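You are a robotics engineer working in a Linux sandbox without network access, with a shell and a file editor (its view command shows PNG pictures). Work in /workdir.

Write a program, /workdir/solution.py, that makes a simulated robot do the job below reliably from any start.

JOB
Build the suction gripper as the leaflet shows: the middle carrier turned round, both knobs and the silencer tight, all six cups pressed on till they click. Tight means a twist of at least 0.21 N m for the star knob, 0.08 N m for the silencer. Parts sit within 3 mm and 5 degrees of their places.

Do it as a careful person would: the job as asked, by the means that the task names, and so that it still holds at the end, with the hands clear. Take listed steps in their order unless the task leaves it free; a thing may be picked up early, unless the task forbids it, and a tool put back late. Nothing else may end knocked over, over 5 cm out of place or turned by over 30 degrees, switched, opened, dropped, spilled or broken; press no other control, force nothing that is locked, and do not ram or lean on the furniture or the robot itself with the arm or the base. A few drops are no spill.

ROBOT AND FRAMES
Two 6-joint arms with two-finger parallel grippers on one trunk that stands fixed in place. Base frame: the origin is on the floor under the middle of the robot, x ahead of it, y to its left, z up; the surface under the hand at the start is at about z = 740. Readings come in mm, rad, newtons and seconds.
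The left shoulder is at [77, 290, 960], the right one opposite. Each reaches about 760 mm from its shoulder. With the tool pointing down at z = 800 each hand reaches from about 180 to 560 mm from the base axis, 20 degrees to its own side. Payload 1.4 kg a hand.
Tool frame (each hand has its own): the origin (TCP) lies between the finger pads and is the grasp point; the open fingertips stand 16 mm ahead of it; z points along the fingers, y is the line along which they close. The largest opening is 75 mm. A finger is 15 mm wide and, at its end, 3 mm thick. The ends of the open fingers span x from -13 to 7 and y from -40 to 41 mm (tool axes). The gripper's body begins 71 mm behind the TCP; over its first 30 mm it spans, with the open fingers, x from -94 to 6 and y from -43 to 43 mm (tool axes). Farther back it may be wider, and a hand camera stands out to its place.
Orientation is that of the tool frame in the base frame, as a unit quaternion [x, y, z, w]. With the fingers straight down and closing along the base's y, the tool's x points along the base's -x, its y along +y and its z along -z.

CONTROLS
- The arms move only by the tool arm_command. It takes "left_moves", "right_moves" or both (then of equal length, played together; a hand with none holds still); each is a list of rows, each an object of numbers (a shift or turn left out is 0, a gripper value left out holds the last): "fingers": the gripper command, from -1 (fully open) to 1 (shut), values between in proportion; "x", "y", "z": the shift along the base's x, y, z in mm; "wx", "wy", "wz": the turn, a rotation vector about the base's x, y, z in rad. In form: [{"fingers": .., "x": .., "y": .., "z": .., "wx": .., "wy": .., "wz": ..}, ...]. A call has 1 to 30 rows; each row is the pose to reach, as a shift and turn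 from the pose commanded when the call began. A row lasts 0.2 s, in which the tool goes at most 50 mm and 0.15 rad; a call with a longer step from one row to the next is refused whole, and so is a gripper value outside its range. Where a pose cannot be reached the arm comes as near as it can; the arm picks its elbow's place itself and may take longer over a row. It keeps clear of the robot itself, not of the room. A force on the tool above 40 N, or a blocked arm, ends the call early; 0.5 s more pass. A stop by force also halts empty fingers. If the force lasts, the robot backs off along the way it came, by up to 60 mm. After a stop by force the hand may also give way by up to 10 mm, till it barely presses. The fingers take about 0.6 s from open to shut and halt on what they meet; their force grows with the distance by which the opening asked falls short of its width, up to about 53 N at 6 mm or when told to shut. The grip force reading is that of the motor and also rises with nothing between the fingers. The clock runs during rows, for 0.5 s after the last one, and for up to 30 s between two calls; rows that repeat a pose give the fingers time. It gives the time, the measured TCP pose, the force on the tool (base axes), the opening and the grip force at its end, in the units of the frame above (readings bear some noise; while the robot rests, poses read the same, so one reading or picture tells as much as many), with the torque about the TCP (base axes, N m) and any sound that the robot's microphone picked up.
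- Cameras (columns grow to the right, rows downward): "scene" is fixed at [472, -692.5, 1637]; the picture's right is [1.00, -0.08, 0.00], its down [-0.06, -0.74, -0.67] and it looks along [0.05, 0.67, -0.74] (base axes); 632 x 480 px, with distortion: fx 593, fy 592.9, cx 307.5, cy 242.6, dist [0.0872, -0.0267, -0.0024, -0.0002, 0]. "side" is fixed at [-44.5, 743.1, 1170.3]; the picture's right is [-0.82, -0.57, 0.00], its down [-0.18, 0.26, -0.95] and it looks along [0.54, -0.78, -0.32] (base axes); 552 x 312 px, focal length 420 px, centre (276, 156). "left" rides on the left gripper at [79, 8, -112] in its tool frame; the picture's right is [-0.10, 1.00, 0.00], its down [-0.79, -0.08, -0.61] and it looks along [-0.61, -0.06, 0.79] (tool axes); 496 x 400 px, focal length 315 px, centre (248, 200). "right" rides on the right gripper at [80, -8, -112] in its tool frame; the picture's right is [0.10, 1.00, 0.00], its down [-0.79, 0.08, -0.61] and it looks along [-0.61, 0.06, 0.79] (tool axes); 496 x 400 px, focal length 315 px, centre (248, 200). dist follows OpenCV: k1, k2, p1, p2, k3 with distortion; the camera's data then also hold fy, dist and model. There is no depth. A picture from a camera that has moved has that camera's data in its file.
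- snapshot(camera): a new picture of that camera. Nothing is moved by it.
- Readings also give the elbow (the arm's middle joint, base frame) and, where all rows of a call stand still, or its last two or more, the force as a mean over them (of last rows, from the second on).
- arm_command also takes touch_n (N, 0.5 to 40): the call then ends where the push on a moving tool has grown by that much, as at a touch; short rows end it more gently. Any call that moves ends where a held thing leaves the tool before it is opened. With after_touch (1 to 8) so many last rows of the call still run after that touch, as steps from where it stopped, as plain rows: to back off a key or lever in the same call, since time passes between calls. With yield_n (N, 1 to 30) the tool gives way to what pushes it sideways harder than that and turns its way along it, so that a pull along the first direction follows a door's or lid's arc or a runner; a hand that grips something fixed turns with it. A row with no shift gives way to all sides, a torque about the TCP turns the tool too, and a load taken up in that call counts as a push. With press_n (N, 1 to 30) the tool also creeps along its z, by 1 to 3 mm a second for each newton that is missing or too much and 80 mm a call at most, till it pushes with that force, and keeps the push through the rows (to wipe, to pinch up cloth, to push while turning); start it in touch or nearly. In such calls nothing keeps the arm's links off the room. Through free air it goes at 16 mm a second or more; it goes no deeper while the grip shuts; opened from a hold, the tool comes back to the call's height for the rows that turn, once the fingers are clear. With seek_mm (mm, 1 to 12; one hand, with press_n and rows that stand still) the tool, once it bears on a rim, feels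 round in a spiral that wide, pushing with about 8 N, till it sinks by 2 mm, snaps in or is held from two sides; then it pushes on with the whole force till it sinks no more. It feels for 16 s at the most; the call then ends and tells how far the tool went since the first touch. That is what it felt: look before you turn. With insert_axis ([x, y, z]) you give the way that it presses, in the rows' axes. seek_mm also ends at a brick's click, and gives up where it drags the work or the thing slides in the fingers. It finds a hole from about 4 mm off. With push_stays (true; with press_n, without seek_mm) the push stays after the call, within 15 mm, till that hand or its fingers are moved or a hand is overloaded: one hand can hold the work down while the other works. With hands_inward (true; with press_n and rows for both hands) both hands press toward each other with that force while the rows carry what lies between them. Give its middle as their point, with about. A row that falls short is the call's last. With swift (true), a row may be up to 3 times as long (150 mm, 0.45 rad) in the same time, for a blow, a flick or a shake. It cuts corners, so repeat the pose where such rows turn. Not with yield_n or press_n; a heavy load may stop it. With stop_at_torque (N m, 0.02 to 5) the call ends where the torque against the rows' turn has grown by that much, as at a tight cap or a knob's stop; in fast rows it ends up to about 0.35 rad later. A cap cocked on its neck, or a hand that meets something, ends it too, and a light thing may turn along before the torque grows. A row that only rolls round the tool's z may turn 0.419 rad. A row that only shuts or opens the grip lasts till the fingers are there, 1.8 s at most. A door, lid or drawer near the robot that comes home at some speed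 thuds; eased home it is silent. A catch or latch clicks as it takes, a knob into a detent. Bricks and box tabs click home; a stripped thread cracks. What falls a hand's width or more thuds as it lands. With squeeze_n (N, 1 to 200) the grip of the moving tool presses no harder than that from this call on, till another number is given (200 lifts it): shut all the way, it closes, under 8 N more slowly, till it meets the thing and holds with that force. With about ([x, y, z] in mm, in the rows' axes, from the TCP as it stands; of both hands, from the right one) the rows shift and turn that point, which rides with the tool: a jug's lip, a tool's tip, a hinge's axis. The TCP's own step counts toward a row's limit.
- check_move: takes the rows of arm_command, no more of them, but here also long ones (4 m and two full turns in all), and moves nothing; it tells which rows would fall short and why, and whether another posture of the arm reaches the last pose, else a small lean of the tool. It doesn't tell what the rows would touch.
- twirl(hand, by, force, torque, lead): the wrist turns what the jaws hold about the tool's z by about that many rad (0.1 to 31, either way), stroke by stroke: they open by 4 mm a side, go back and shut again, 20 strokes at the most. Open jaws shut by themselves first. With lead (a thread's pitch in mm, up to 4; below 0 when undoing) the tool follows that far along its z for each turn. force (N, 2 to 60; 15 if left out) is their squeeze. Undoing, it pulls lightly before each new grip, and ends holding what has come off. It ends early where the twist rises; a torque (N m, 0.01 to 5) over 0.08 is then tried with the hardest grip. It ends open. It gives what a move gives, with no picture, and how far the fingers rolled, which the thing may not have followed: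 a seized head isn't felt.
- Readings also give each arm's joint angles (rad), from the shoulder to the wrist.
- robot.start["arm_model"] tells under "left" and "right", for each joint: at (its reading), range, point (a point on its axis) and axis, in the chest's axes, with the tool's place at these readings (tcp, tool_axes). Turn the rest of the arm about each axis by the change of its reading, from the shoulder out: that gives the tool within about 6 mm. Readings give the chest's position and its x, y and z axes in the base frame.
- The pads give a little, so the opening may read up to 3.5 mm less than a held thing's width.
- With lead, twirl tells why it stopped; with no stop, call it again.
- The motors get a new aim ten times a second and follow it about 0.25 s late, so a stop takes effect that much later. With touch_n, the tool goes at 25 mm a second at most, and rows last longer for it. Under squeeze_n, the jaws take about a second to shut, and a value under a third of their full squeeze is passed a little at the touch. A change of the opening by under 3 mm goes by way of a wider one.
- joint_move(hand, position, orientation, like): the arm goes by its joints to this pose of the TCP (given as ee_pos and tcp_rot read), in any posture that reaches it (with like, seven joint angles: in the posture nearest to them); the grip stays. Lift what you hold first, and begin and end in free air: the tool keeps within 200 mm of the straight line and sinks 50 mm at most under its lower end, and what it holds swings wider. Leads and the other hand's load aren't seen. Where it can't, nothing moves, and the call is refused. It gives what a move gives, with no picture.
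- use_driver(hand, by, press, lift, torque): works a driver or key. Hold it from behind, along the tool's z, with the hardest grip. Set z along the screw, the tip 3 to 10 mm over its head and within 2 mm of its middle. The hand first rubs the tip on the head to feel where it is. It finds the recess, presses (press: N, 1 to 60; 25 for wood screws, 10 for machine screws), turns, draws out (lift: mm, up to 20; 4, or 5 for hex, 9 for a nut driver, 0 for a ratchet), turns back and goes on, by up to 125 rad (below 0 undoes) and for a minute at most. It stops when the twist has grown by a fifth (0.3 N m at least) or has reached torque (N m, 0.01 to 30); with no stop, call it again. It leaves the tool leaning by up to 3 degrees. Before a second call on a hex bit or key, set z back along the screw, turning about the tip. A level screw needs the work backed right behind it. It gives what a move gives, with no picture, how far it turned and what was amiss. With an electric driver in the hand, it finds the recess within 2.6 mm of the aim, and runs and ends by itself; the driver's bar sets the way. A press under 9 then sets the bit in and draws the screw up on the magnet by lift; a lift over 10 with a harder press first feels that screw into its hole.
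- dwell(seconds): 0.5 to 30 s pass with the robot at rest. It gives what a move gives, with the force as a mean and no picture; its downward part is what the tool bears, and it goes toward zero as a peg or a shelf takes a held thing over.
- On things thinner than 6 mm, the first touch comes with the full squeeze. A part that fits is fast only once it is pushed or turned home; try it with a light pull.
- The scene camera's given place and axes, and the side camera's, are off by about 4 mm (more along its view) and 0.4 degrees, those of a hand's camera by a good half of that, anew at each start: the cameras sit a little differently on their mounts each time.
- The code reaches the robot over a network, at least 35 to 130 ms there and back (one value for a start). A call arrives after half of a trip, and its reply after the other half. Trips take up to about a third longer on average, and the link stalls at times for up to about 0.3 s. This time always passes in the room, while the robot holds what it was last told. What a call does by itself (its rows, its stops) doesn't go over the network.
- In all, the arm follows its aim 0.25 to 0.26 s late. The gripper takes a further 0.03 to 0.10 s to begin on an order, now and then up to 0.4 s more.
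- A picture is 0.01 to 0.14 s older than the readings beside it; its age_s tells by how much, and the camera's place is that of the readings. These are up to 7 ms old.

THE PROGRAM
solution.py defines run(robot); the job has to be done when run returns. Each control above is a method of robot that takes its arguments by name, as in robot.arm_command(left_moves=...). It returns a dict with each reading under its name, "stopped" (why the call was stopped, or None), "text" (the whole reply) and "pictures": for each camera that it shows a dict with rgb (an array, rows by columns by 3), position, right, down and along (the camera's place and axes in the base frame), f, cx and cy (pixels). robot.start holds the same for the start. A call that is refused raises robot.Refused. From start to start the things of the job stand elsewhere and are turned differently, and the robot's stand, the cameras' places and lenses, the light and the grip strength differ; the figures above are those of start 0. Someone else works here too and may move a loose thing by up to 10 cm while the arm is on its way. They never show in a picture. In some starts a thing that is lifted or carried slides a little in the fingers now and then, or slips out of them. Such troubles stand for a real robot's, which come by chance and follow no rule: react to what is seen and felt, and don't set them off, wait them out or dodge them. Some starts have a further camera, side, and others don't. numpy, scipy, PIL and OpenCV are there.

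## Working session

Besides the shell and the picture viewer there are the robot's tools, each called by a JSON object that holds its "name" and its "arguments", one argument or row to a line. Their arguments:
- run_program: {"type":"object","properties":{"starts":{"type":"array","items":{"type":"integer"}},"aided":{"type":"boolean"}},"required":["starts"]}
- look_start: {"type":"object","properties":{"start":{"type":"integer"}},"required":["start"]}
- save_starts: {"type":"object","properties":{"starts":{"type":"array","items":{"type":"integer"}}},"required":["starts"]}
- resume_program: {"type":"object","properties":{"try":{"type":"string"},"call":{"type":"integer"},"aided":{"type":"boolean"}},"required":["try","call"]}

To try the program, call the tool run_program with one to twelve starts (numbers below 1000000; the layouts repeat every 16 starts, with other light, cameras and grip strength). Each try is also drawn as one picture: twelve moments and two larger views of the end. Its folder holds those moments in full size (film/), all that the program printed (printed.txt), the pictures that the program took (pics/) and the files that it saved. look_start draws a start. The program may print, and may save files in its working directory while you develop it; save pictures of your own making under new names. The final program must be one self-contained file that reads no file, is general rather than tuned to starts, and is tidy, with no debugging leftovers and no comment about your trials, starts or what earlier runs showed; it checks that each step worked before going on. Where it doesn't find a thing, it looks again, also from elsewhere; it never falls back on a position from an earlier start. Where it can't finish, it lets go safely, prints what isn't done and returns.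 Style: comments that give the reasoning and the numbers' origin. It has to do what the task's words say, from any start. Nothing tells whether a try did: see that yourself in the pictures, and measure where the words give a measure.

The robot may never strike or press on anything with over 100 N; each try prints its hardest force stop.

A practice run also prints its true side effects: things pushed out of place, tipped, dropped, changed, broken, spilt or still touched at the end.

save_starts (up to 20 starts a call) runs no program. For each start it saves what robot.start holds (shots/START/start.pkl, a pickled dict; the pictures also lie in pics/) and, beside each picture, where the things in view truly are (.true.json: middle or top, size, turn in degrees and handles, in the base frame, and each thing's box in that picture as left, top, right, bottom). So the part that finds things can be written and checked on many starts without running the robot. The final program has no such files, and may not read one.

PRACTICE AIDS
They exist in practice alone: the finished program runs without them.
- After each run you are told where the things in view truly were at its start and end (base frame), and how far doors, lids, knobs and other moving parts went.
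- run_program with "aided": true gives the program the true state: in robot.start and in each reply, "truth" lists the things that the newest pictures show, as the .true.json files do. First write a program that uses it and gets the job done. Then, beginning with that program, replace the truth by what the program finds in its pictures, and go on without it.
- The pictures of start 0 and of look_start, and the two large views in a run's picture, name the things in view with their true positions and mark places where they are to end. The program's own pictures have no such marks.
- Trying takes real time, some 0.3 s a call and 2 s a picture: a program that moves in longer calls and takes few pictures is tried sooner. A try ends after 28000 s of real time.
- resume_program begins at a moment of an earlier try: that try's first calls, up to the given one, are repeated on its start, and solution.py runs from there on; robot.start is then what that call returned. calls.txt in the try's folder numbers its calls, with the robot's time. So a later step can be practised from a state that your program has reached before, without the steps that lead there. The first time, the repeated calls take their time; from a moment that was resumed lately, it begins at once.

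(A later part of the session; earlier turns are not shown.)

View /workdir/v/a.png

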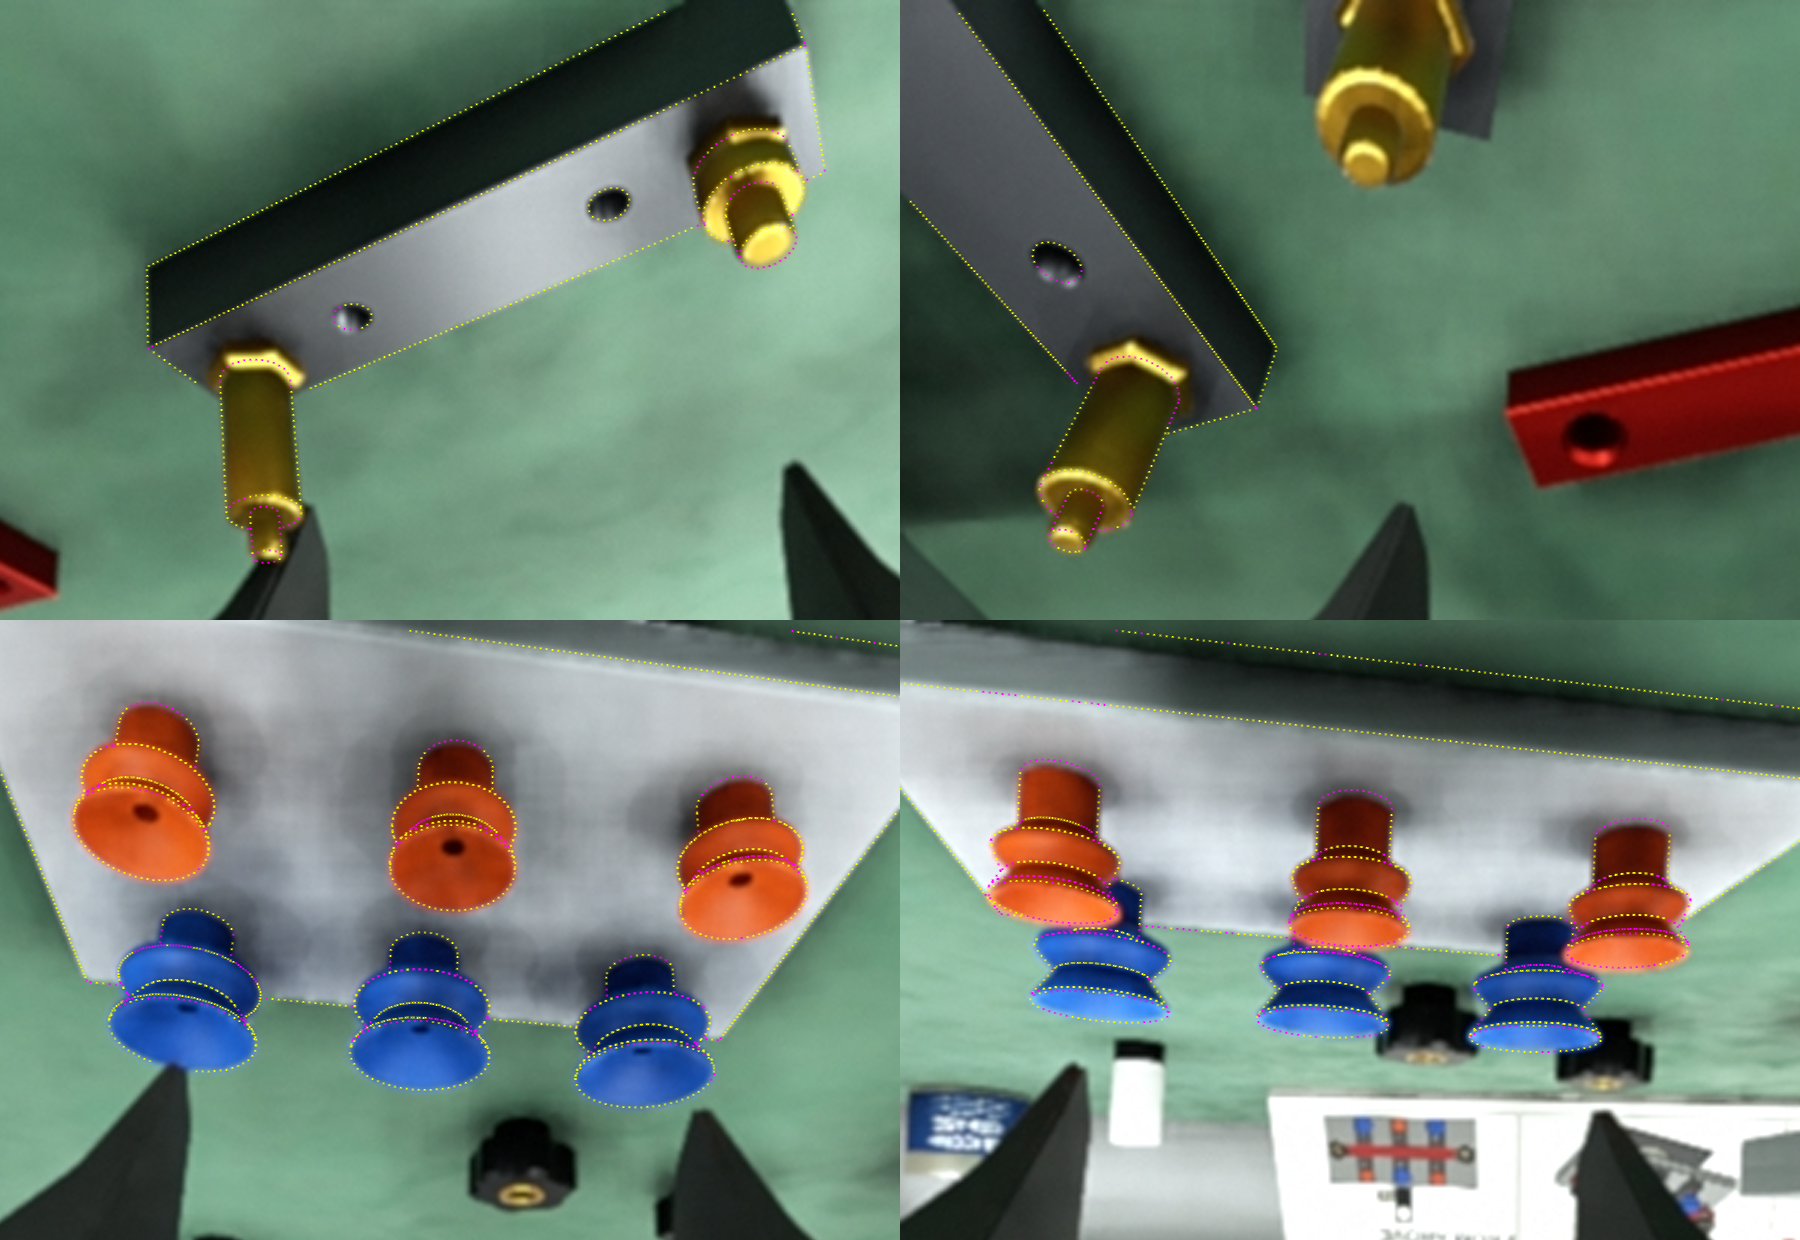

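```bash
cd /workdir; ls; cat base0.py; cat body.py
```

```text
ba0.py
base0.py
bfit.pkl
body.py
geo.json
geo.py
kdata.pkl
kin.py
mont.py
pfit.pkl
pics
runs
shots
solution.py
start0
t1.py
t2.py
t3.py
t4.py
t5.py
t6.py
t7.py
t8.py
v
vis.py
zoom.py
import numpy as np, pickle, time
from scipy.spatial.transform import Rotation as Rot
np.set_printoptions(precision=3,suppress=True,linewidth=200)
def rod(a,t):
    K=np.array([[0,-a[2],a[1]],[a[2],0,-a[0]],[-a[1],a[0],0]])
    return np.eye(3)+np.sin(t)*K+(1-np.cos(t))*K@K
def rv(R): return Rot.from_matrix(R).as_rotvec()
def mat(w): return Rot.from_rotvec(w).as_matrix()
DOWN=np.diag([-1.,1,-1])
def pose(az=0,lean=0,roll=0): return rod([0,0,1],np.radians(az))@rod([0,1,0],-np.radians(lean))@rod([0,0,1],np.radians(roll))@DOWN
class Kin:
    def __init__(s,start,name):
        m=start['arm_model'][name];idx=[0,1,3,4,5,6];s.idx=idx
        s.q0=np.array(m['at'])[idx];s.rng=np.array(m['range'])[idx]
        s.pt=np.array(m['point'])[idx]+start['chest position'];s.ax=np.array(m['axis'])[idx];s.ax/=np.linalg.norm(s.ax,axis=1)[:,None]
        s.tcp=np.array(m['tcp'])+start['chest position'];s.R0=Rot.from_matrix(np.array(m['tool_axes']).T).as_matrix()
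    def fk(s,q,full=False):
        R=np.eye(3);t=np.zeros(3);P=[];A=[]
        for i in range(6):
            P.append(R@s.pt[i]+t);A.append(R@s.ax[i])
            Ri=rod(s.ax[i],q[i]-s.q0[i]);t=t+R@(s.pt[i]-Ri@s.pt[i]);R=R@Ri
        p=R@s.tcp+t;R=R@s.R0
        if full:
            P=np.array(P);A=np.array(A)
            return p,R,np.vstack([np.cross(A,p-P).T,A.T]),P
        return p,R
    def ik(s,p,R,q=None,it=40,lim=True):
        q=(s.q0 if q is None else q).copy()
        W=np.array([1,1,1,200,200,200.])
        for _ in range(it):
            pp,RR,J,_p=s.fk(q,True)
            e=np.r_[p-pp,rv(R@RR.T)]*W
            if np.linalg.norm(e)<0.02: break
            J=J*W[:,None]
            dq=np.linalg.solve(J.T@J+25*np.eye(6),J.T@e)
            dq*=min(1,0.4/np.abs(dq).max())
            q=q+dq
            if lim:q=np.clip(q,s.rng[:,0],s.rng[:,1])
        return q,np.linalg.norm(e)
LOG=[]
class H:
    def __init__(s,robot,name):
        s.r=robot;s.n=name;s.last=robot.start;s.K=Kin(robot.start,name)
        s.p,s.R=s.meas();s.q=s.K.q0.copy()
    def meas(s): return np.array(s.last[s.n+'_ee_pos']),Rot.from_quat(s.last[s.n+'_tcp_rot']).as_matrix()
    def send(s,qs,fingers=None,**kw):
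        rows=[]
        for q in qs:
            p,R=s.K.fk(q)
            row=dict(zip(['x','y','z','wx','wy','wz'],map(float,np.r_[p-s.p,rv(R@s.R.T)])))
            if fingers is not None: row['fingers']=fingers
            rows.append(row)
        o=s.r.arm_command(**{s.n+'_moves':rows},**kw)
        s.p=p;s.R=R;s.q=q.copy();s.last=o
        if 'measured one' in o['text']:
            s.p,s.R=s.meas();s.q,_=s.K.ik(s.p,s.R,s.q)
        qm,_=s.K.ik(*s.meas(),s.q)
        extra=[l for l in o['text'].split('\n') if not l.startswith(('left_','right_','chest','clock')) and 'allow a turn' not in l]
        print(s.n,'t',o['clock'],'cmd',s.p.round(1),'meas-cmd',(s.meas()[0]-s.p).round(1),'dq',((qm-s.q)*1000).round(1),'F',o[s.n+'_ft_force'],extra)
        LOG.append(dict(kind='move',hand=s.n,qc=s.q.copy(),qm=qm,o=o))
        return o
    def go(s,p,R,fingers=None,hold=1,step=40,**kw):
        q,e=s.K.ik(np.array(p,float),R,np.array([s.q[0],.8,1.2,1,1.57,0]))
        if e>.2 or q[2]<0.15: print('unreachable',p,q,e);return
        return s.goq(q,fingers,hold,step,**kw)
    def goq(s,q,fingers=None,hold=1,step=40,**kw):
        for n in range(1,30):
            qs=[s.q+(q-s.q)*i/n for i in range(n+1)];P=[s.K.fk(a) for a in qs]
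            if all(np.linalg.norm(a[0]-b[0])<step and np.linalg.norm(rv(a[1]@b[1].T))<.14 for a,b in zip(P,P[1:])): break
        return s.send(qs[1:]+[q]*hold,fingers,**kw)
    def snap(s,c=None):
        c=c or s.n
        o=s.r.snapshot(camera=c);LOG.append(dict(kind='snap',hand=s.n,cam=c,pic=o['pictures'][c],o=s.last,truth=o.get('truth'),qc=s.q.copy()))
        return o
def run(robot):
    L=H(robot,'left');R=H(robot,'right')
    t=time.time();rng=np.random.default_rng(int(robot.start['left_ee_pos'][0]*10))
    R.go([250,-450,980],pose(0));L.go([250,450,980],pose(0));L.snap('scene')
    for A,sg in ((L,1),(R,-1)):
        A.go([330,sg*520,860],pose(sg*30,0))
        for f in (-1,-.5,0,.4,.7,1,-1):
            A.goq(A.q,fingers=f,hold=2);A.snap()
        A.go([350,sg*300,950],pose(0))
        n=0
        while n<30:
            az=-sg*30+rng.uniform(-30,30);lean=rng.uniform(0,30);roll=rng.uniform(-100,100)*(n%3>0)
            O=pose(az,lean,roll);look=O@[-.4,0,.92];tgt=np.array([500+rng.uniform(-30,30),10+rng.uniform(-50,50),800])
            cam=tgt-look*rng.uniform(190,260);p=cam-O@[79,0,-112]
            if p[2]<885 or cam[2]<900 or cam[0]>640: continue
            q,e=A.K.ik(p,O,np.array([A.q[0],.8,1.2,1,1.57,0]))
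            if e>.2 or q[2]<.35 or abs(q[5])>2 or abs(q[3])>1.5: continue
            if min(A.K.fk(A.q+(q-A.q)*k)[0][2] for k in np.linspace(0,1,8))<880: continue
            A.goq(q);A.snap();n+=1
        A.go([480,sg*60,900],pose(-sg*20,20))
        q0=A.q.copy()
        for j in range(6):
            for d in [.01,.02,.03,.04,.05,.06,.05,.04,.03,.02,.01,0,-.01,-.02,0]:
                q=q0.copy();q[j]+=d*(-1 if j==1 else 1);A.goq(q,hold=0)
                if d in(.06,-.02): A.snap()
        A.go([350,sg*300,950],pose(0));A.go([250,sg*450,980],pose(0))
    print('wall',time.time()-t)
    pickle.dump(LOG,open('log.pkl','wb'))
```

```bash
cd /workdir; cat vis.py; cat geo.py; cat geo.json
```

```text
import cv2
import numpy as np
from scipy.spatial.transform import Rotation

def turn(w): return Rotation.from_rotvec(w).as_matrix()
def rotvec(R): return Rotation.from_matrix(R).as_rotvec()
def frame(R=np.eye(3), p=(0,0,0)):
    T=np.eye(4);T[:3,:3]=R;T[:3,3]=p
    return T
def inv(T): return frame(T[:3,:3].T,-T[:3,:3].T@T[:3,3])
def apply(T,X): return np.asarray(X)@T[:3,:3].T+T[:3,3]
def flat(x,y,z,yaw=0.): return frame(turn([0,0,yaw]),(x,y,z))
def nudge(T,d): return frame(turn(d[3:6])@T[:3,:3],T[:3,3]+d[:3])
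def gap(A,B): return np.r_[A[:3,3]-B[:3,3],rotvec(A[:3,:3]@B[:3,:3].T)]

def box(x0,x1,y0,y1,z0,z1):
    ring=np.array([[x0,y0,0],[x1,y0,0],[x1,y1,0],[x0,y1,0]],float)
    return [(ring+[0,0,z0],ring+[0,0,z1])]
def lathe(x,y,*profile,n=24,phase=0.):
    a=np.arange(n)*2*np.pi/n+phase
    grow=1/np.cos(np.pi/n)**.67 if n>8 else 1
    rings=[np.c_[x+r*grow*np.cos(a),y+r*grow*np.sin(a),np.full(n,z)] for r,z in profile]
    return [(p,q) for p,q in zip(rings,rings[1:]) if q[0,2]>p[0,2]]
def spot(x,y,r,z): return lathe(x,y,(r,z),(r,z+.01))

class Shape:
    def __init__(self,solids,hiders=(),wires=()):
        V=[];E=[];self.solids=list(solids)+list(hiders)
        self.planes=np.zeros((len(self.solids),26,4));self.planes[:,:,3]=1e9
        self.ball=[];k=0
        for s,(lo,hi) in enumerate(self.solids):
            n=len(lo);i=np.arange(n);j=(i+1)%n;both=np.vstack([lo,hi]);mid=both.mean(0)
            N=np.vstack([np.cross(hi[j]-lo[i],hi[i]-lo[j]),np.cross(lo,lo[j]).sum(0),np.cross(hi,hi[j]).sum(0)])
            C=np.vstack([(lo[i]+lo[j]+hi[i]+hi[j])/4,lo.mean(0),hi.mean(0)])
            N*=(np.sign(((C-mid)*N).sum(1))/np.linalg.norm(N,axis=1))[:,None]
            self.planes[s,:n+2]=np.c_[N,(N*C).sum(1)]
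            self.ball.append(np.r_[mid,np.linalg.norm(both-mid,axis=1).max()])
            if s<len(solids):
                f=26*s;o=np.ones(n,int)
                if hi[0,2]-lo[0,2]>.02 or hi[0,2]<lo[0,2]:
                    E+=[np.c_[k+i,k+j,f+i,(f+n)*o,o],np.c_[k+j,k+n+j,f+i,f+j,o*(n<=8)]]
                E.append(np.c_[k+n+i,k+n+j,f+i,(f+n+1)*o,o])
            V.append(both);k+=2*n
        for wire in wires:
            i=k+np.arange(len(wire)-1);o=np.ones(len(i),int)
            E.append(np.c_[i,i+1,-o,-o,o]);V.append(np.array(wire,float));k+=len(wire)
        self.V=np.vstack(V);self.E=np.vstack(E) if E else None;self.ball=np.array(self.ball).reshape(-1,4)
    def hides(self,eye,X,margin):
        d=X-eye;L=np.linalg.norm(d,axis=1);d=d/L[:,None];c=self.ball[:,:3]-eye
        t=d@c.T;r=self.ball[:,3]+2*abs(margin)
        i,s=np.nonzero(((c*c).sum(1)-t*t<r*r)&(t-r<L[:,None]))
        P=self.planes[s]
        slope=np.einsum('kfj,kj->kf',P[:,:,:3],d[i]);room=P[:,:,3]+margin-P[:,:,:3]@eye
        t=room/np.where(abs(slope)<1e-9,1e-9,slope)
        enter=np.where(slope<-1e-9,t,-1e9).max(1);leave=np.where(slope<-1e-9,1e9,t).min(1)
        out=np.zeros(len(X),bool);out[i[(enter<leave)&(enter<L[i])&(leave>0)]]=True
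        return out

PAD=100
class View:
    def __init__(self,pic,T=None):
        self.rgb=pic['rgb'];self.h,self.w=self.rgb.shape[:2]
        self.T=T if T is not None else frame(Rotation.from_matrix(np.array([pic['right'],pic['down'],pic['along']]).T).as_matrix(),pic['position'])
        self.f=np.array([pic['f'],pic.get('fy',pic['f'])]);self.c=np.array([pic['cx'],pic['cy']])-.5
        self.dist=np.array(pic.get('dist',np.zeros(5)),float)
        self.maps={}
        self.img=cv2.GaussianBlur(self.rgb.astype(np.float32),(0,0),.6)
        self.gx=cv2.Scharr(self.img,-1,1,0)/32;self.gy=cv2.Scharr(self.img,-1,0,1)/32
    def project(self,X):
        P=apply(inv(self.T),X);z=np.maximum(P[...,2],5.);x=P[...,0]/z;y=P[...,1]/z
        if self.dist.any():
            k1,k2,p1,p2,k3=self.dist;r=np.minimum(x*x+y*y,1.);k=1+r*(k1+r*(k2+r*k3))
            x,y=x*k+2*p1*x*y+p2*(r+2*x*x),y*k+p1*(r+2*y*y)+2*p2*x*y
        return np.stack([x,y],-1)*self.f+self.c
    def ray(self,uv):
        K=np.array([[self.f[0],0,self.c[0]],[0,self.f[1],self.c[1]],[0,0,1]])
        xy=cv2.undistortPoints(np.array(uv,float).reshape(-1,1,2),K,self.dist).reshape(-1,2)
        return np.c_[xy,np.ones(len(xy))]@self.T[:3,:3].T
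    def on_level(self,uv,z):
        d=self.ray(uv);return self.T[:3,3]+d*((z-self.T[2,3])/d[:,2])[:,None]
    def outline(self,shape,T,others=(),spacing=2.,border=3,ids=False):
        eye=apply(inv(T),self.T[:3,3]);P=shape.planes.reshape(-1,4);front=np.r_[P[:,:3]@eye>P[:,3],True]
        a,b,f,g,sharp=shape.E.T
        keep=(front[f]!=front[g])|(front[f]&(sharp>0));a=a[keep];b=b[keep]
        uv=self.project(apply(T,shape.V));L=np.minimum(np.linalg.norm(uv[b]-uv[a],axis=1),900)+1e-9;end=np.cumsum(L)
        s=np.arange(spacing/2,end[-1],spacing);e=np.searchsorted(end,s);t=((end[e]-s)/L[e])[:,None];a=a[e];b=b[e]
        X=shape.V[a]*t+shape.V[b]*(1-t);W=apply(T,X);uv=self.project(W)
        ok=((uv>border)&(uv<np.array([self.w,self.h])-1-border)).all(1)&(apply(inv(self.T),W)[:,2]>20)
        ok[ok]=~shape.hides(eye,X[ok],-.08)
        for other,U,margin in others:
            U=inv(U);ok[ok]=~other.hides(apply(U,self.T[:3,3]),apply(U,W[ok]),margin)
        D=(shape.V[a]-shape.V[b])[ok];D/=np.linalg.norm(D,axis=1)[:,None]
        if ids: return X[ok],D,(a[ok],b[ok],t[ok])
        return X[ok],D
    def normals(self,T,X,D):
        uv=self.project(apply(T,X));t=self.project(apply(T,X+.1*D))-uv
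        return uv,np.c_[t[:,1],-t[:,0]]/(np.linalg.norm(t,axis=1)[:,None]+1e-12)
    def edges(self,uv,n,reach):
        s=np.arange(-np.ceil(2*reach)-1,np.ceil(2*reach)+2)/2
        P=(uv[:,None]+s[:,None]*n[:,None]).astype(np.float32)
        gx,gy=(cv2.remap(g,P,None,cv2.INTER_CUBIC) for g in (self.gx,self.gy))
        nx,ny=n[:,0,None,None],n[:,1,None,None]
        G=gx*nx+gy*ny;m=np.linalg.norm(G,axis=2);side=np.linalg.norm(gx*ny-gy*nx,axis=2)
        l,c,r=m[:,:-2],m[:,1:-1],m[:,2:]
        peak=(c>=l)&(c>r)&(c>4)&(side[:,1:-1]<.6*c)
        off=s[1:-1]+np.where(peak,.25*(l-r)/np.minimum(l+r-2*c,-1e-6),0)
        score=peak*np.sqrt(c)*np.exp(-(off/reach)**2*1.5)
        i=np.arange(len(uv));k=score.argmax(1)
        return off[i,k],np.where(score[i,k]>0,c[i,k],0),np.sign(G[i,k+1].sum(1))
    def jac(self,T,X,n):
        W=apply(T,X);P=apply(inv(self.T),W);m=n*self.f/P[:,2:]
        g=np.c_[m,-(m*P[:,:2]).sum(1)/P[:,2]]@self.T[:3,:3].T
        return np.c_[g,np.cross(W-T[:3,3],g)]
    def response(self,slack):
        if slack not in self.maps:
            out=[]
            for a in np.arange(8)*np.pi/8:
                c,s=float(np.cos(a)),float(np.sin(a))
                m=np.linalg.norm(self.gx*c+self.gy*s,axis=2)-np.linalg.norm(self.gx*s-self.gy*c,axis=2)
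                m=np.clip(m-2,0,None);m=m/(m+12)
                if slack: m=cv2.dilate(m,cv2.getStructuringElement(cv2.MORPH_ELLIPSE,(2*slack+1,)*2))
                out.append(cv2.GaussianBlur(m,(0,0),1.+slack/3))
            self.maps[slack]=np.pad(np.array(out),((0,0),(PAD,PAD),(PAD,PAD)))
        return self.maps[slack]
    def shift(self,T,X,D,reach,slack=0):
        uv,n=self.normals(T,X,D);R=self.response(slack);step=1+(slack>1);size=2*reach+1
        k=np.round(np.arctan2(n[:,1],n[:,0])*8/np.pi).astype(int)%8;S=0
        for (u,v),o in zip(np.round(uv).astype(int)+PAD-reach,k):
            S=S+R[o,v:v+size:step,u:u+size:step]
        v,u=np.unravel_index(S.argmax(),S.shape)
        return np.array([u,v])*step-reach,S.max()/len(X)
    def search(self,shape,guesses,reach,info,others=(),slack=3,keep=4,prior=None):
        found=[]
        for T in guesses:
            X,D=self.outline(shape,T,others,spacing=5)
            if len(X)<8: continue
            d,s=self.shift(T,X,D,reach,slack);found.append((s,self.moved(T,X,d)))
        found.sort(key=lambda f:-f[0])
        fits=[self.fit(shape,T,info,others,prior,reaches=(2*slack+2,slack+3,slack+2,3,2,2,1.5,1.5)) for _,T in found[:keep]]
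        return max(fits,key=lambda f:f[2]*f[3]**.5,default=(guesses[0],np.zeros((6,6)),0.,0))
    def moved(self,T,X,duv):
        c=apply(T,X.mean(0));z=apply(inv(self.T),c)[2]
        return nudge(T,np.r_[self.T[:3,:2]@(duv/self.f*z),0,0,0])
    def fit(self,shape,T,info,others=(),prior=None,reaches=(5,4,3,2,1.5,1.5)):
        prior=T if prior is None else prior;H=np.zeros((6,6));good=0;n_good=0
        for k,reach in enumerate(reaches):
            if k%2==0: X,D=self.outline(shape,T,others)
            if len(X)<8: return T,np.zeros((6,6)),0.,0
            uv,n=self.normals(T,X,D);off,mag,_=self.edges(uv,n,reach);goal=uv+off[:,None]*n
            for _ in range(4):
                r=((goal-self.project(apply(T,X)))*n).sum(1);J=self.jac(T,X,n)
                w=mag/(mag+15)/(1+(r/(.3*reach))**2)/.6**2
                H=J.T@(J*w[:,None])
                T=nudge(T,np.linalg.solve(H+info,J.T@(w*r)+info@gap(prior,T)))
            hit=(mag>0)&(abs(r)<.8);good=hit.mean();n_good=int(hit.sum())
        return T,H,good,n_good
def prior(mm,deg):
    return np.diag(1/np.r_[np.ones(3)*mm,np.radians(np.ones(3)*deg)]**2)
def draw(view,items,s=2,im=None):
    im=cv2.resize(view.rgb[:,:,::-1],None,fx=s,fy=s,interpolation=cv2.INTER_CUBIC) if im is None else im
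    for shape,T,others in items:
        X,D=view.outline(shape,T,others)
        if not len(X): continue
        uv,n=view.normals(T,X,D);off,mag,_=view.edges(uv,n,1.5)
        for p,o,m in zip(uv,off,mag):
            cv2.circle(im,tuple(np.round(((p+.5)*s-.5)*8).astype(int)),3,(0,255,255) if m>0 and abs(o)<.8 else (255,0,255),-1,cv2.LINE_AA,3)
    return im
from vis import *
G=dict(sp=50,hx=51.4,hy=102.8,sy=89.3,sh=38.9,sr=4,px=20.9,ph=10,pr=2.5,nx=95.7,nz=4.2,nr=5,ex=109.4,ey=11.4,ez=-1.8,th=18.3,dr=7,eb=-20,pc=.7,sc=.7,nc=.7,lx=35,l0=-3,l1=-15,
 c_w=11,c_h=14,c_l=50,c_hx=21,c_hr=2.8,c_sx=38,c_nr=8.5,c_nh=4,c_r1=6.5,c_z1=24,c_t1=31,c_p1=3.5,c_r2=6,c_z2=44,c_t2=51,c_p2=2.7,c_c=.6,
 b_l=103,b_w=9,b_h=12,b_x=89.3,b_r=4.7,
 p_x=72,p_y=46,p_h=10,p_s=45,p_r=24,
 L_n=6.5,L_z1=9,L_r1=13,L_z2=14,L_r2=8,L_z3=18,L_r3=13.5,L_z4=23.3,L_h=24,
 S_n=5,S_z1=8,S_r1=9,S_z2=11.5,S_r2=6,S_z3=14.5,S_r3=9.5,S_z4=18.3,S_h=19,
 k_hr=9,k_z=10,k_h=22,k_r=17,k_i=14,k_b=6.5,k_o=4,s_r=11,s_z=10,s_h=45,s_b=11.5)
import os,json
if os.path.exists('/workdir/geo.json'): G.update(json.load(open('/workdir/geo.json')))
def base(g):
    s=box(-g['hx'],g['hx'],-g['hy'],g['hy'],-g['th'],0)+box(g['hx'],g['ex'],-g['ey'],g['ey'],g['eb'],g['ez'])
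    s+=lathe(g['nx'],0,(g['nr'],g['ez']),(g['nr'],g['nz']))
    for y in (-g['sp'],0,g['sp']):
        s+=spot(0,y,g['dr'],0)
        for x in (-g['px'],g['px']): s+=lathe(x,y,(g['pr'],0),(g['pr'],g['ph']),n=12)
    for y in (-g['sy'],g['sy']): s+=lathe(0,y,(g['sr'],0),(g['sr'],g['sh']),n=16)
    return Shape(s)
def carrier(g):
    h=g['c_h'];s=box(-g['c_l'],g['c_l'],-g['c_w'],g['c_w'],0,h);hid=[]
    for k,x in (('1',-g['c_sx']),('2',g['c_sx'])):
        s+=spot(np.sign(x)*g['c_hx'],0,g['c_hr'],h)
        hid+=lathe(x,0,(g['c_nr'],h),(g['c_nr'],h+g['c_nh']),n=12)
        s+=lathe(x,0,(g['c_r'+k],h+g['c_nh']),(g['c_r'+k],g['c_z'+k]),n=16)+lathe(x,0,(g['c_p'+k],g['c_z'+k]),(g['c_p'+k],g['c_t'+k]),n=12)
    return Shape(s,hid)
def bar(g): return Shape(box(-g['b_l'],g['b_l'],-g['b_w'],g['b_w'],0,g['b_h'])+spot(-g['b_x'],0,g['b_r'],g['b_h'])+spot(g['b_x'],0,g['b_r'],g['b_h']))
def cup_s(g,k,x=0,y=0,z=0):
    v=lambda n:g[k+'_'+n]
    return lathe(x,y,(v('n'),z),(v('n'),z+v('z1')),(v('r1'),z+v('z2')),(v('r2'),z+v('z3')),(v('r3'),z+v('z4')),(v('r3'),z+v('h')))
def board(g):
    s=box(-g['p_x'],g['p_x'],-g['p_y'],g['p_y'],0,g['p_h'])
    for i in (-1,0,1): s+=cup_s(g,'L',i*g['p_s'],g['p_r'],g['p_h'])+cup_s(g,'S',i*g['p_s'],-g['p_r'],g['p_h'])
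    return Shape(s)
FW=[(6.5,23,-52),(5.5,6,-6),(4.8,3,15),(4.8,.2,15.2),(-8,.2,13),(-45,2,-30)]
for i,p in enumerate(FW):
    for n,v in zip('xyz',p): G.setdefault(f'f_{n}{i}',v)
def fingers(g,w):
    P=np.array([[g[f'f_{n}{i}'] for n in 'xyz'] for i in range(len(FW))])
    return Shape([],wires=[(P+[0,w/2,0])*[1,s,1] for s in (-1,1)])
def calib(g,keys,items,iters=6,reach=2.,sig=3.,verbose=True,bias=True,shared=None):
    """items: dict(view,make(g)->Shape,T,info,others[,group]); a group shares one pose increment."""
    groups={};[groups.setdefault(it.get('group',id(it)),len(groups)) for it in items]
    nk=len(keys);N=nk+1+6*len(groups);b=0
    for itn in range(iters):
        A=np.zeros((N,N));y=np.zeros(N);A[:nk,:nk]=np.eye(nk)/sig**2;A[nk,nk]=1 if bias else 1e9;cache={};seen=set();R=[]
        rc=reach*(2 if itn<iters//3 else 1)
        for it in items:
            mk=it['make']
            if id(mk) not in cache:
                S=mk(g);cache[id(mk)]=(S,[(mk({**g,k:g[k]+.01}).V-S.V)/.01 for k in keys])
            S,dV=cache[id(mk)];v=it['view'];T=it['T']
            gi=groups[it.get('group',id(it))];sl=np.r_[np.arange(nk+1),nk+1+6*gi+np.arange(6)]
            if gi not in seen:
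                seen.add(gi);k=sl[-6:];A[np.ix_(k,k)]+=it['info'];y[k]+=it['info']@gap(it.setdefault('T0',T),T)
            X,D,(a,c,t)=v.outline(S,T,it.get('others',()),ids=True)
            if len(X)<5: continue
            uv,n=v.normals(T,X,D);off,mag,pol=v.edges(uv,n,rc);J=v.jac(T,X,n)
            Jg=np.array([(((d[a]*t+d[c]*(1-t))@T[:3,:3].T)*J[:,:3]).sum(1) for d in dV]).T.reshape(len(X),nk)
            r=off-b*pol;w=mag/(mag+15)/(1+(r/(.3*rc))**2)/.6**2
            JJ=np.c_[Jg,pol,J];A[np.ix_(sl,sl)]+=JJ.T@(JJ*w[:,None]);y[sl]+=JJ.T@(w*r);R+=list(r[mag>10])
        d=np.linalg.solve(A,y)
        for i,k in enumerate(keys): g[k]=float(g[k]+d[i])
        b+=d[nk]
        for it in items: it['T']=nudge(it['T'],d[nk+1+6*groups[it.get('group',id(it))]:][:6])
    C=np.linalg.inv(A)
    if verbose: print('mad',np.median(np.abs(R)).round(3),'bias',round(b,3),' '.join(f'{k}={g[k]:.2f}({C[i,i]**.5:.2f})' for i,k in enumerate(keys)))
def save(g): json.dump(g,open('/workdir/geo.json','w'))
MOUNT={'left':frame(Rotation.from_matrix(np.array([[-0.0963,0.9953,-0.0006],[-0.787,-0.0765,-0.612],[-0.6092,-0.0585,0.7908]]).T).as_matrix(),[79.5,7.8,-111.4]),
 'right':frame(Rotation.from_matrix(np.array([[0.0987,0.9951,-0.0006],[-0.7869,0.0777,-0.612],[-0.609,0.0609,0.7908]]).T).as_matrix(),[79.5,-7.8,-111.4])}
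def gripper(w):
    s=box(-94,8,-70,70,-100,-60)
    for sg in (-1,1):
        r=[np.array([[a,sg*(w/2+i),z],[a,sg*(w/2+t),z],[b,sg*(w/2+t),z],[b,sg*(w/2+i),z]]) for z,a,b,i,t in ((15.6,5.5,-6,0,2.7),(-12.5,5.7,-31,0,7.7),(-62,6,-76,1.5,28.5))]
        s+=[(r[1],r[0]),(r[2],r[1])]
    return Shape([],s)
def mount_of(S,h):
    v=View(S['pic'],MOUNT[h]);v.h=265;F=fingers(G,S['o'][h+'_gripper_width'])
    T,H,g,n=v.search(F,[frame(p=MOUNT[h][:3,2]*d) for d in (-5,-2.5,0,2.5,5)],18,prior(3,.15),slack=1,prior=np.eye(4))
    return inv(T)@MOUNT[h],T,g
def knob_s(g,x=0,y=0,z=0):
    s=lathe(x,y,(g['k_hr'],z),(g['k_hr'],z+g['k_z']))+lathe(x,y,(g['k_i'],z+g['k_z']),(g['k_i'],z+g['k_h']))
    return s+spot(x,y,g['k_b'],z+g['k_h'])+spot(x,y,g['k_o'],z+g['k_h']+.01)
def silencer(g): return Shape(lathe(0,0,(g['s_b'],0),(g['s_b'],g['s_z']))+lathe(0,0,(g['s_r'],g['s_z']),(g['s_r'],g['s_h'])))
{"sp": 50, "hx": 51.22572368476633, "hy": 103.54881824192462, "sy": 89.04081392172235, "sh": 39.6805554384795, "sr": 3.4527551534403553, "px": 20.79871988412276, "ph": 10.062960201416514, "pr": 2.382881373368385, "nx": 97.04342359186717, "nz": 6.826444163808647, "nr": 4.777088269293646, "ex": 110.39181544327998, "ey": 11.91234826314877, "ez": -0.9465032258366485, "th": 18.255299274840073, "dr": 6.944679915141352, "eb": -22.869003810176764, "pc": 0.7, "sc": 0.7, "nc": 0.7, "lx": 35, "l0": -3, "l1": -15, "c_w": 11.035005680049622, "c_h": 15.82888255157271, "c_l": 50, "c_hx": 20.957361411642708, "c_hr": 2.885726765846086, "c_sx": 39.07962424366716, "c_nr": 8.5, "c_nh": 4, "c_r1": 6.567711465285252, "c_z1": 25.63167367167032, "c_t1": 33.03055636950286, "c_p1": 3.62085028539349, "c_r2": 5.269613173853369, "c_z2": 43.49321779608778, "c_t2": 50.629192620305815, "c_p2": 1.9866617469701437, "c_c": 0.6, "b_l":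 103, "b_w": 8.971329337933083, "b_h": 11.433713396289999, "b_x": 89.07103649358352, "b_r": 4.515309887924167, "p_x": 71.43895221221595, "p_y": 46.47756141504972, "p_h": 9.724096458850651, "p_s": 45, "p_r": 24.01864936250306, "L_n": 6.764395705449515, "L_z1": 10.00384778274551, "L_r1": 13.357946328948755, "L_z2": 12.97225074057507, "L_r2": 9.347008647975462, "L_z3": 17.551220430472128, "L_r3": 13.495534421798697, "L_z4": 23.3, "L_h": 24, "S_n": 5.730290969389168, "S_z1": 8.446715260851107, "S_r1": 9.333590646545009, "S_z2": 11.482670101078554, "S_r2": 7.5902882278772665, "S_z3": 15.592639144396701, "S_r3": 9.29541006382301, "S_z4": 18.3, "S_h": 19, "k_hr": 9, "k_z": 10, "k_h": 22, "k_r": 17, "k_i": 14, "k_b": 6.5, "k_o": 4, "s_r": 11, "s_z": 10, "s_h": 45, "s_b": 11.5, "f_x0": 5.7828334845902845, "f_y0": 23.95696186907727, "f_z0": -51.66174651282446, "f_x1": 5.702291910000275, "f_y1": 7.686268742770891, "f_z1": -12.500979114003666, "f_x2": 5.542545927147863, "f_y2": 2.6989550470079102, "f_z2": 15.616119540226867, "f_x3": 4.692886854056471, "f_y3": -0.016537415460536806, "f_z3": 15.417068184752804, "f_x4": -7.121332531009987, "f_y4": -0.3425733758968803, "f_z4": 12.720440555103822, "f_x5": -45.84259655041842, "f_y5": 1.3605279095388876, "f_z5": -29.305479762279365}
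```

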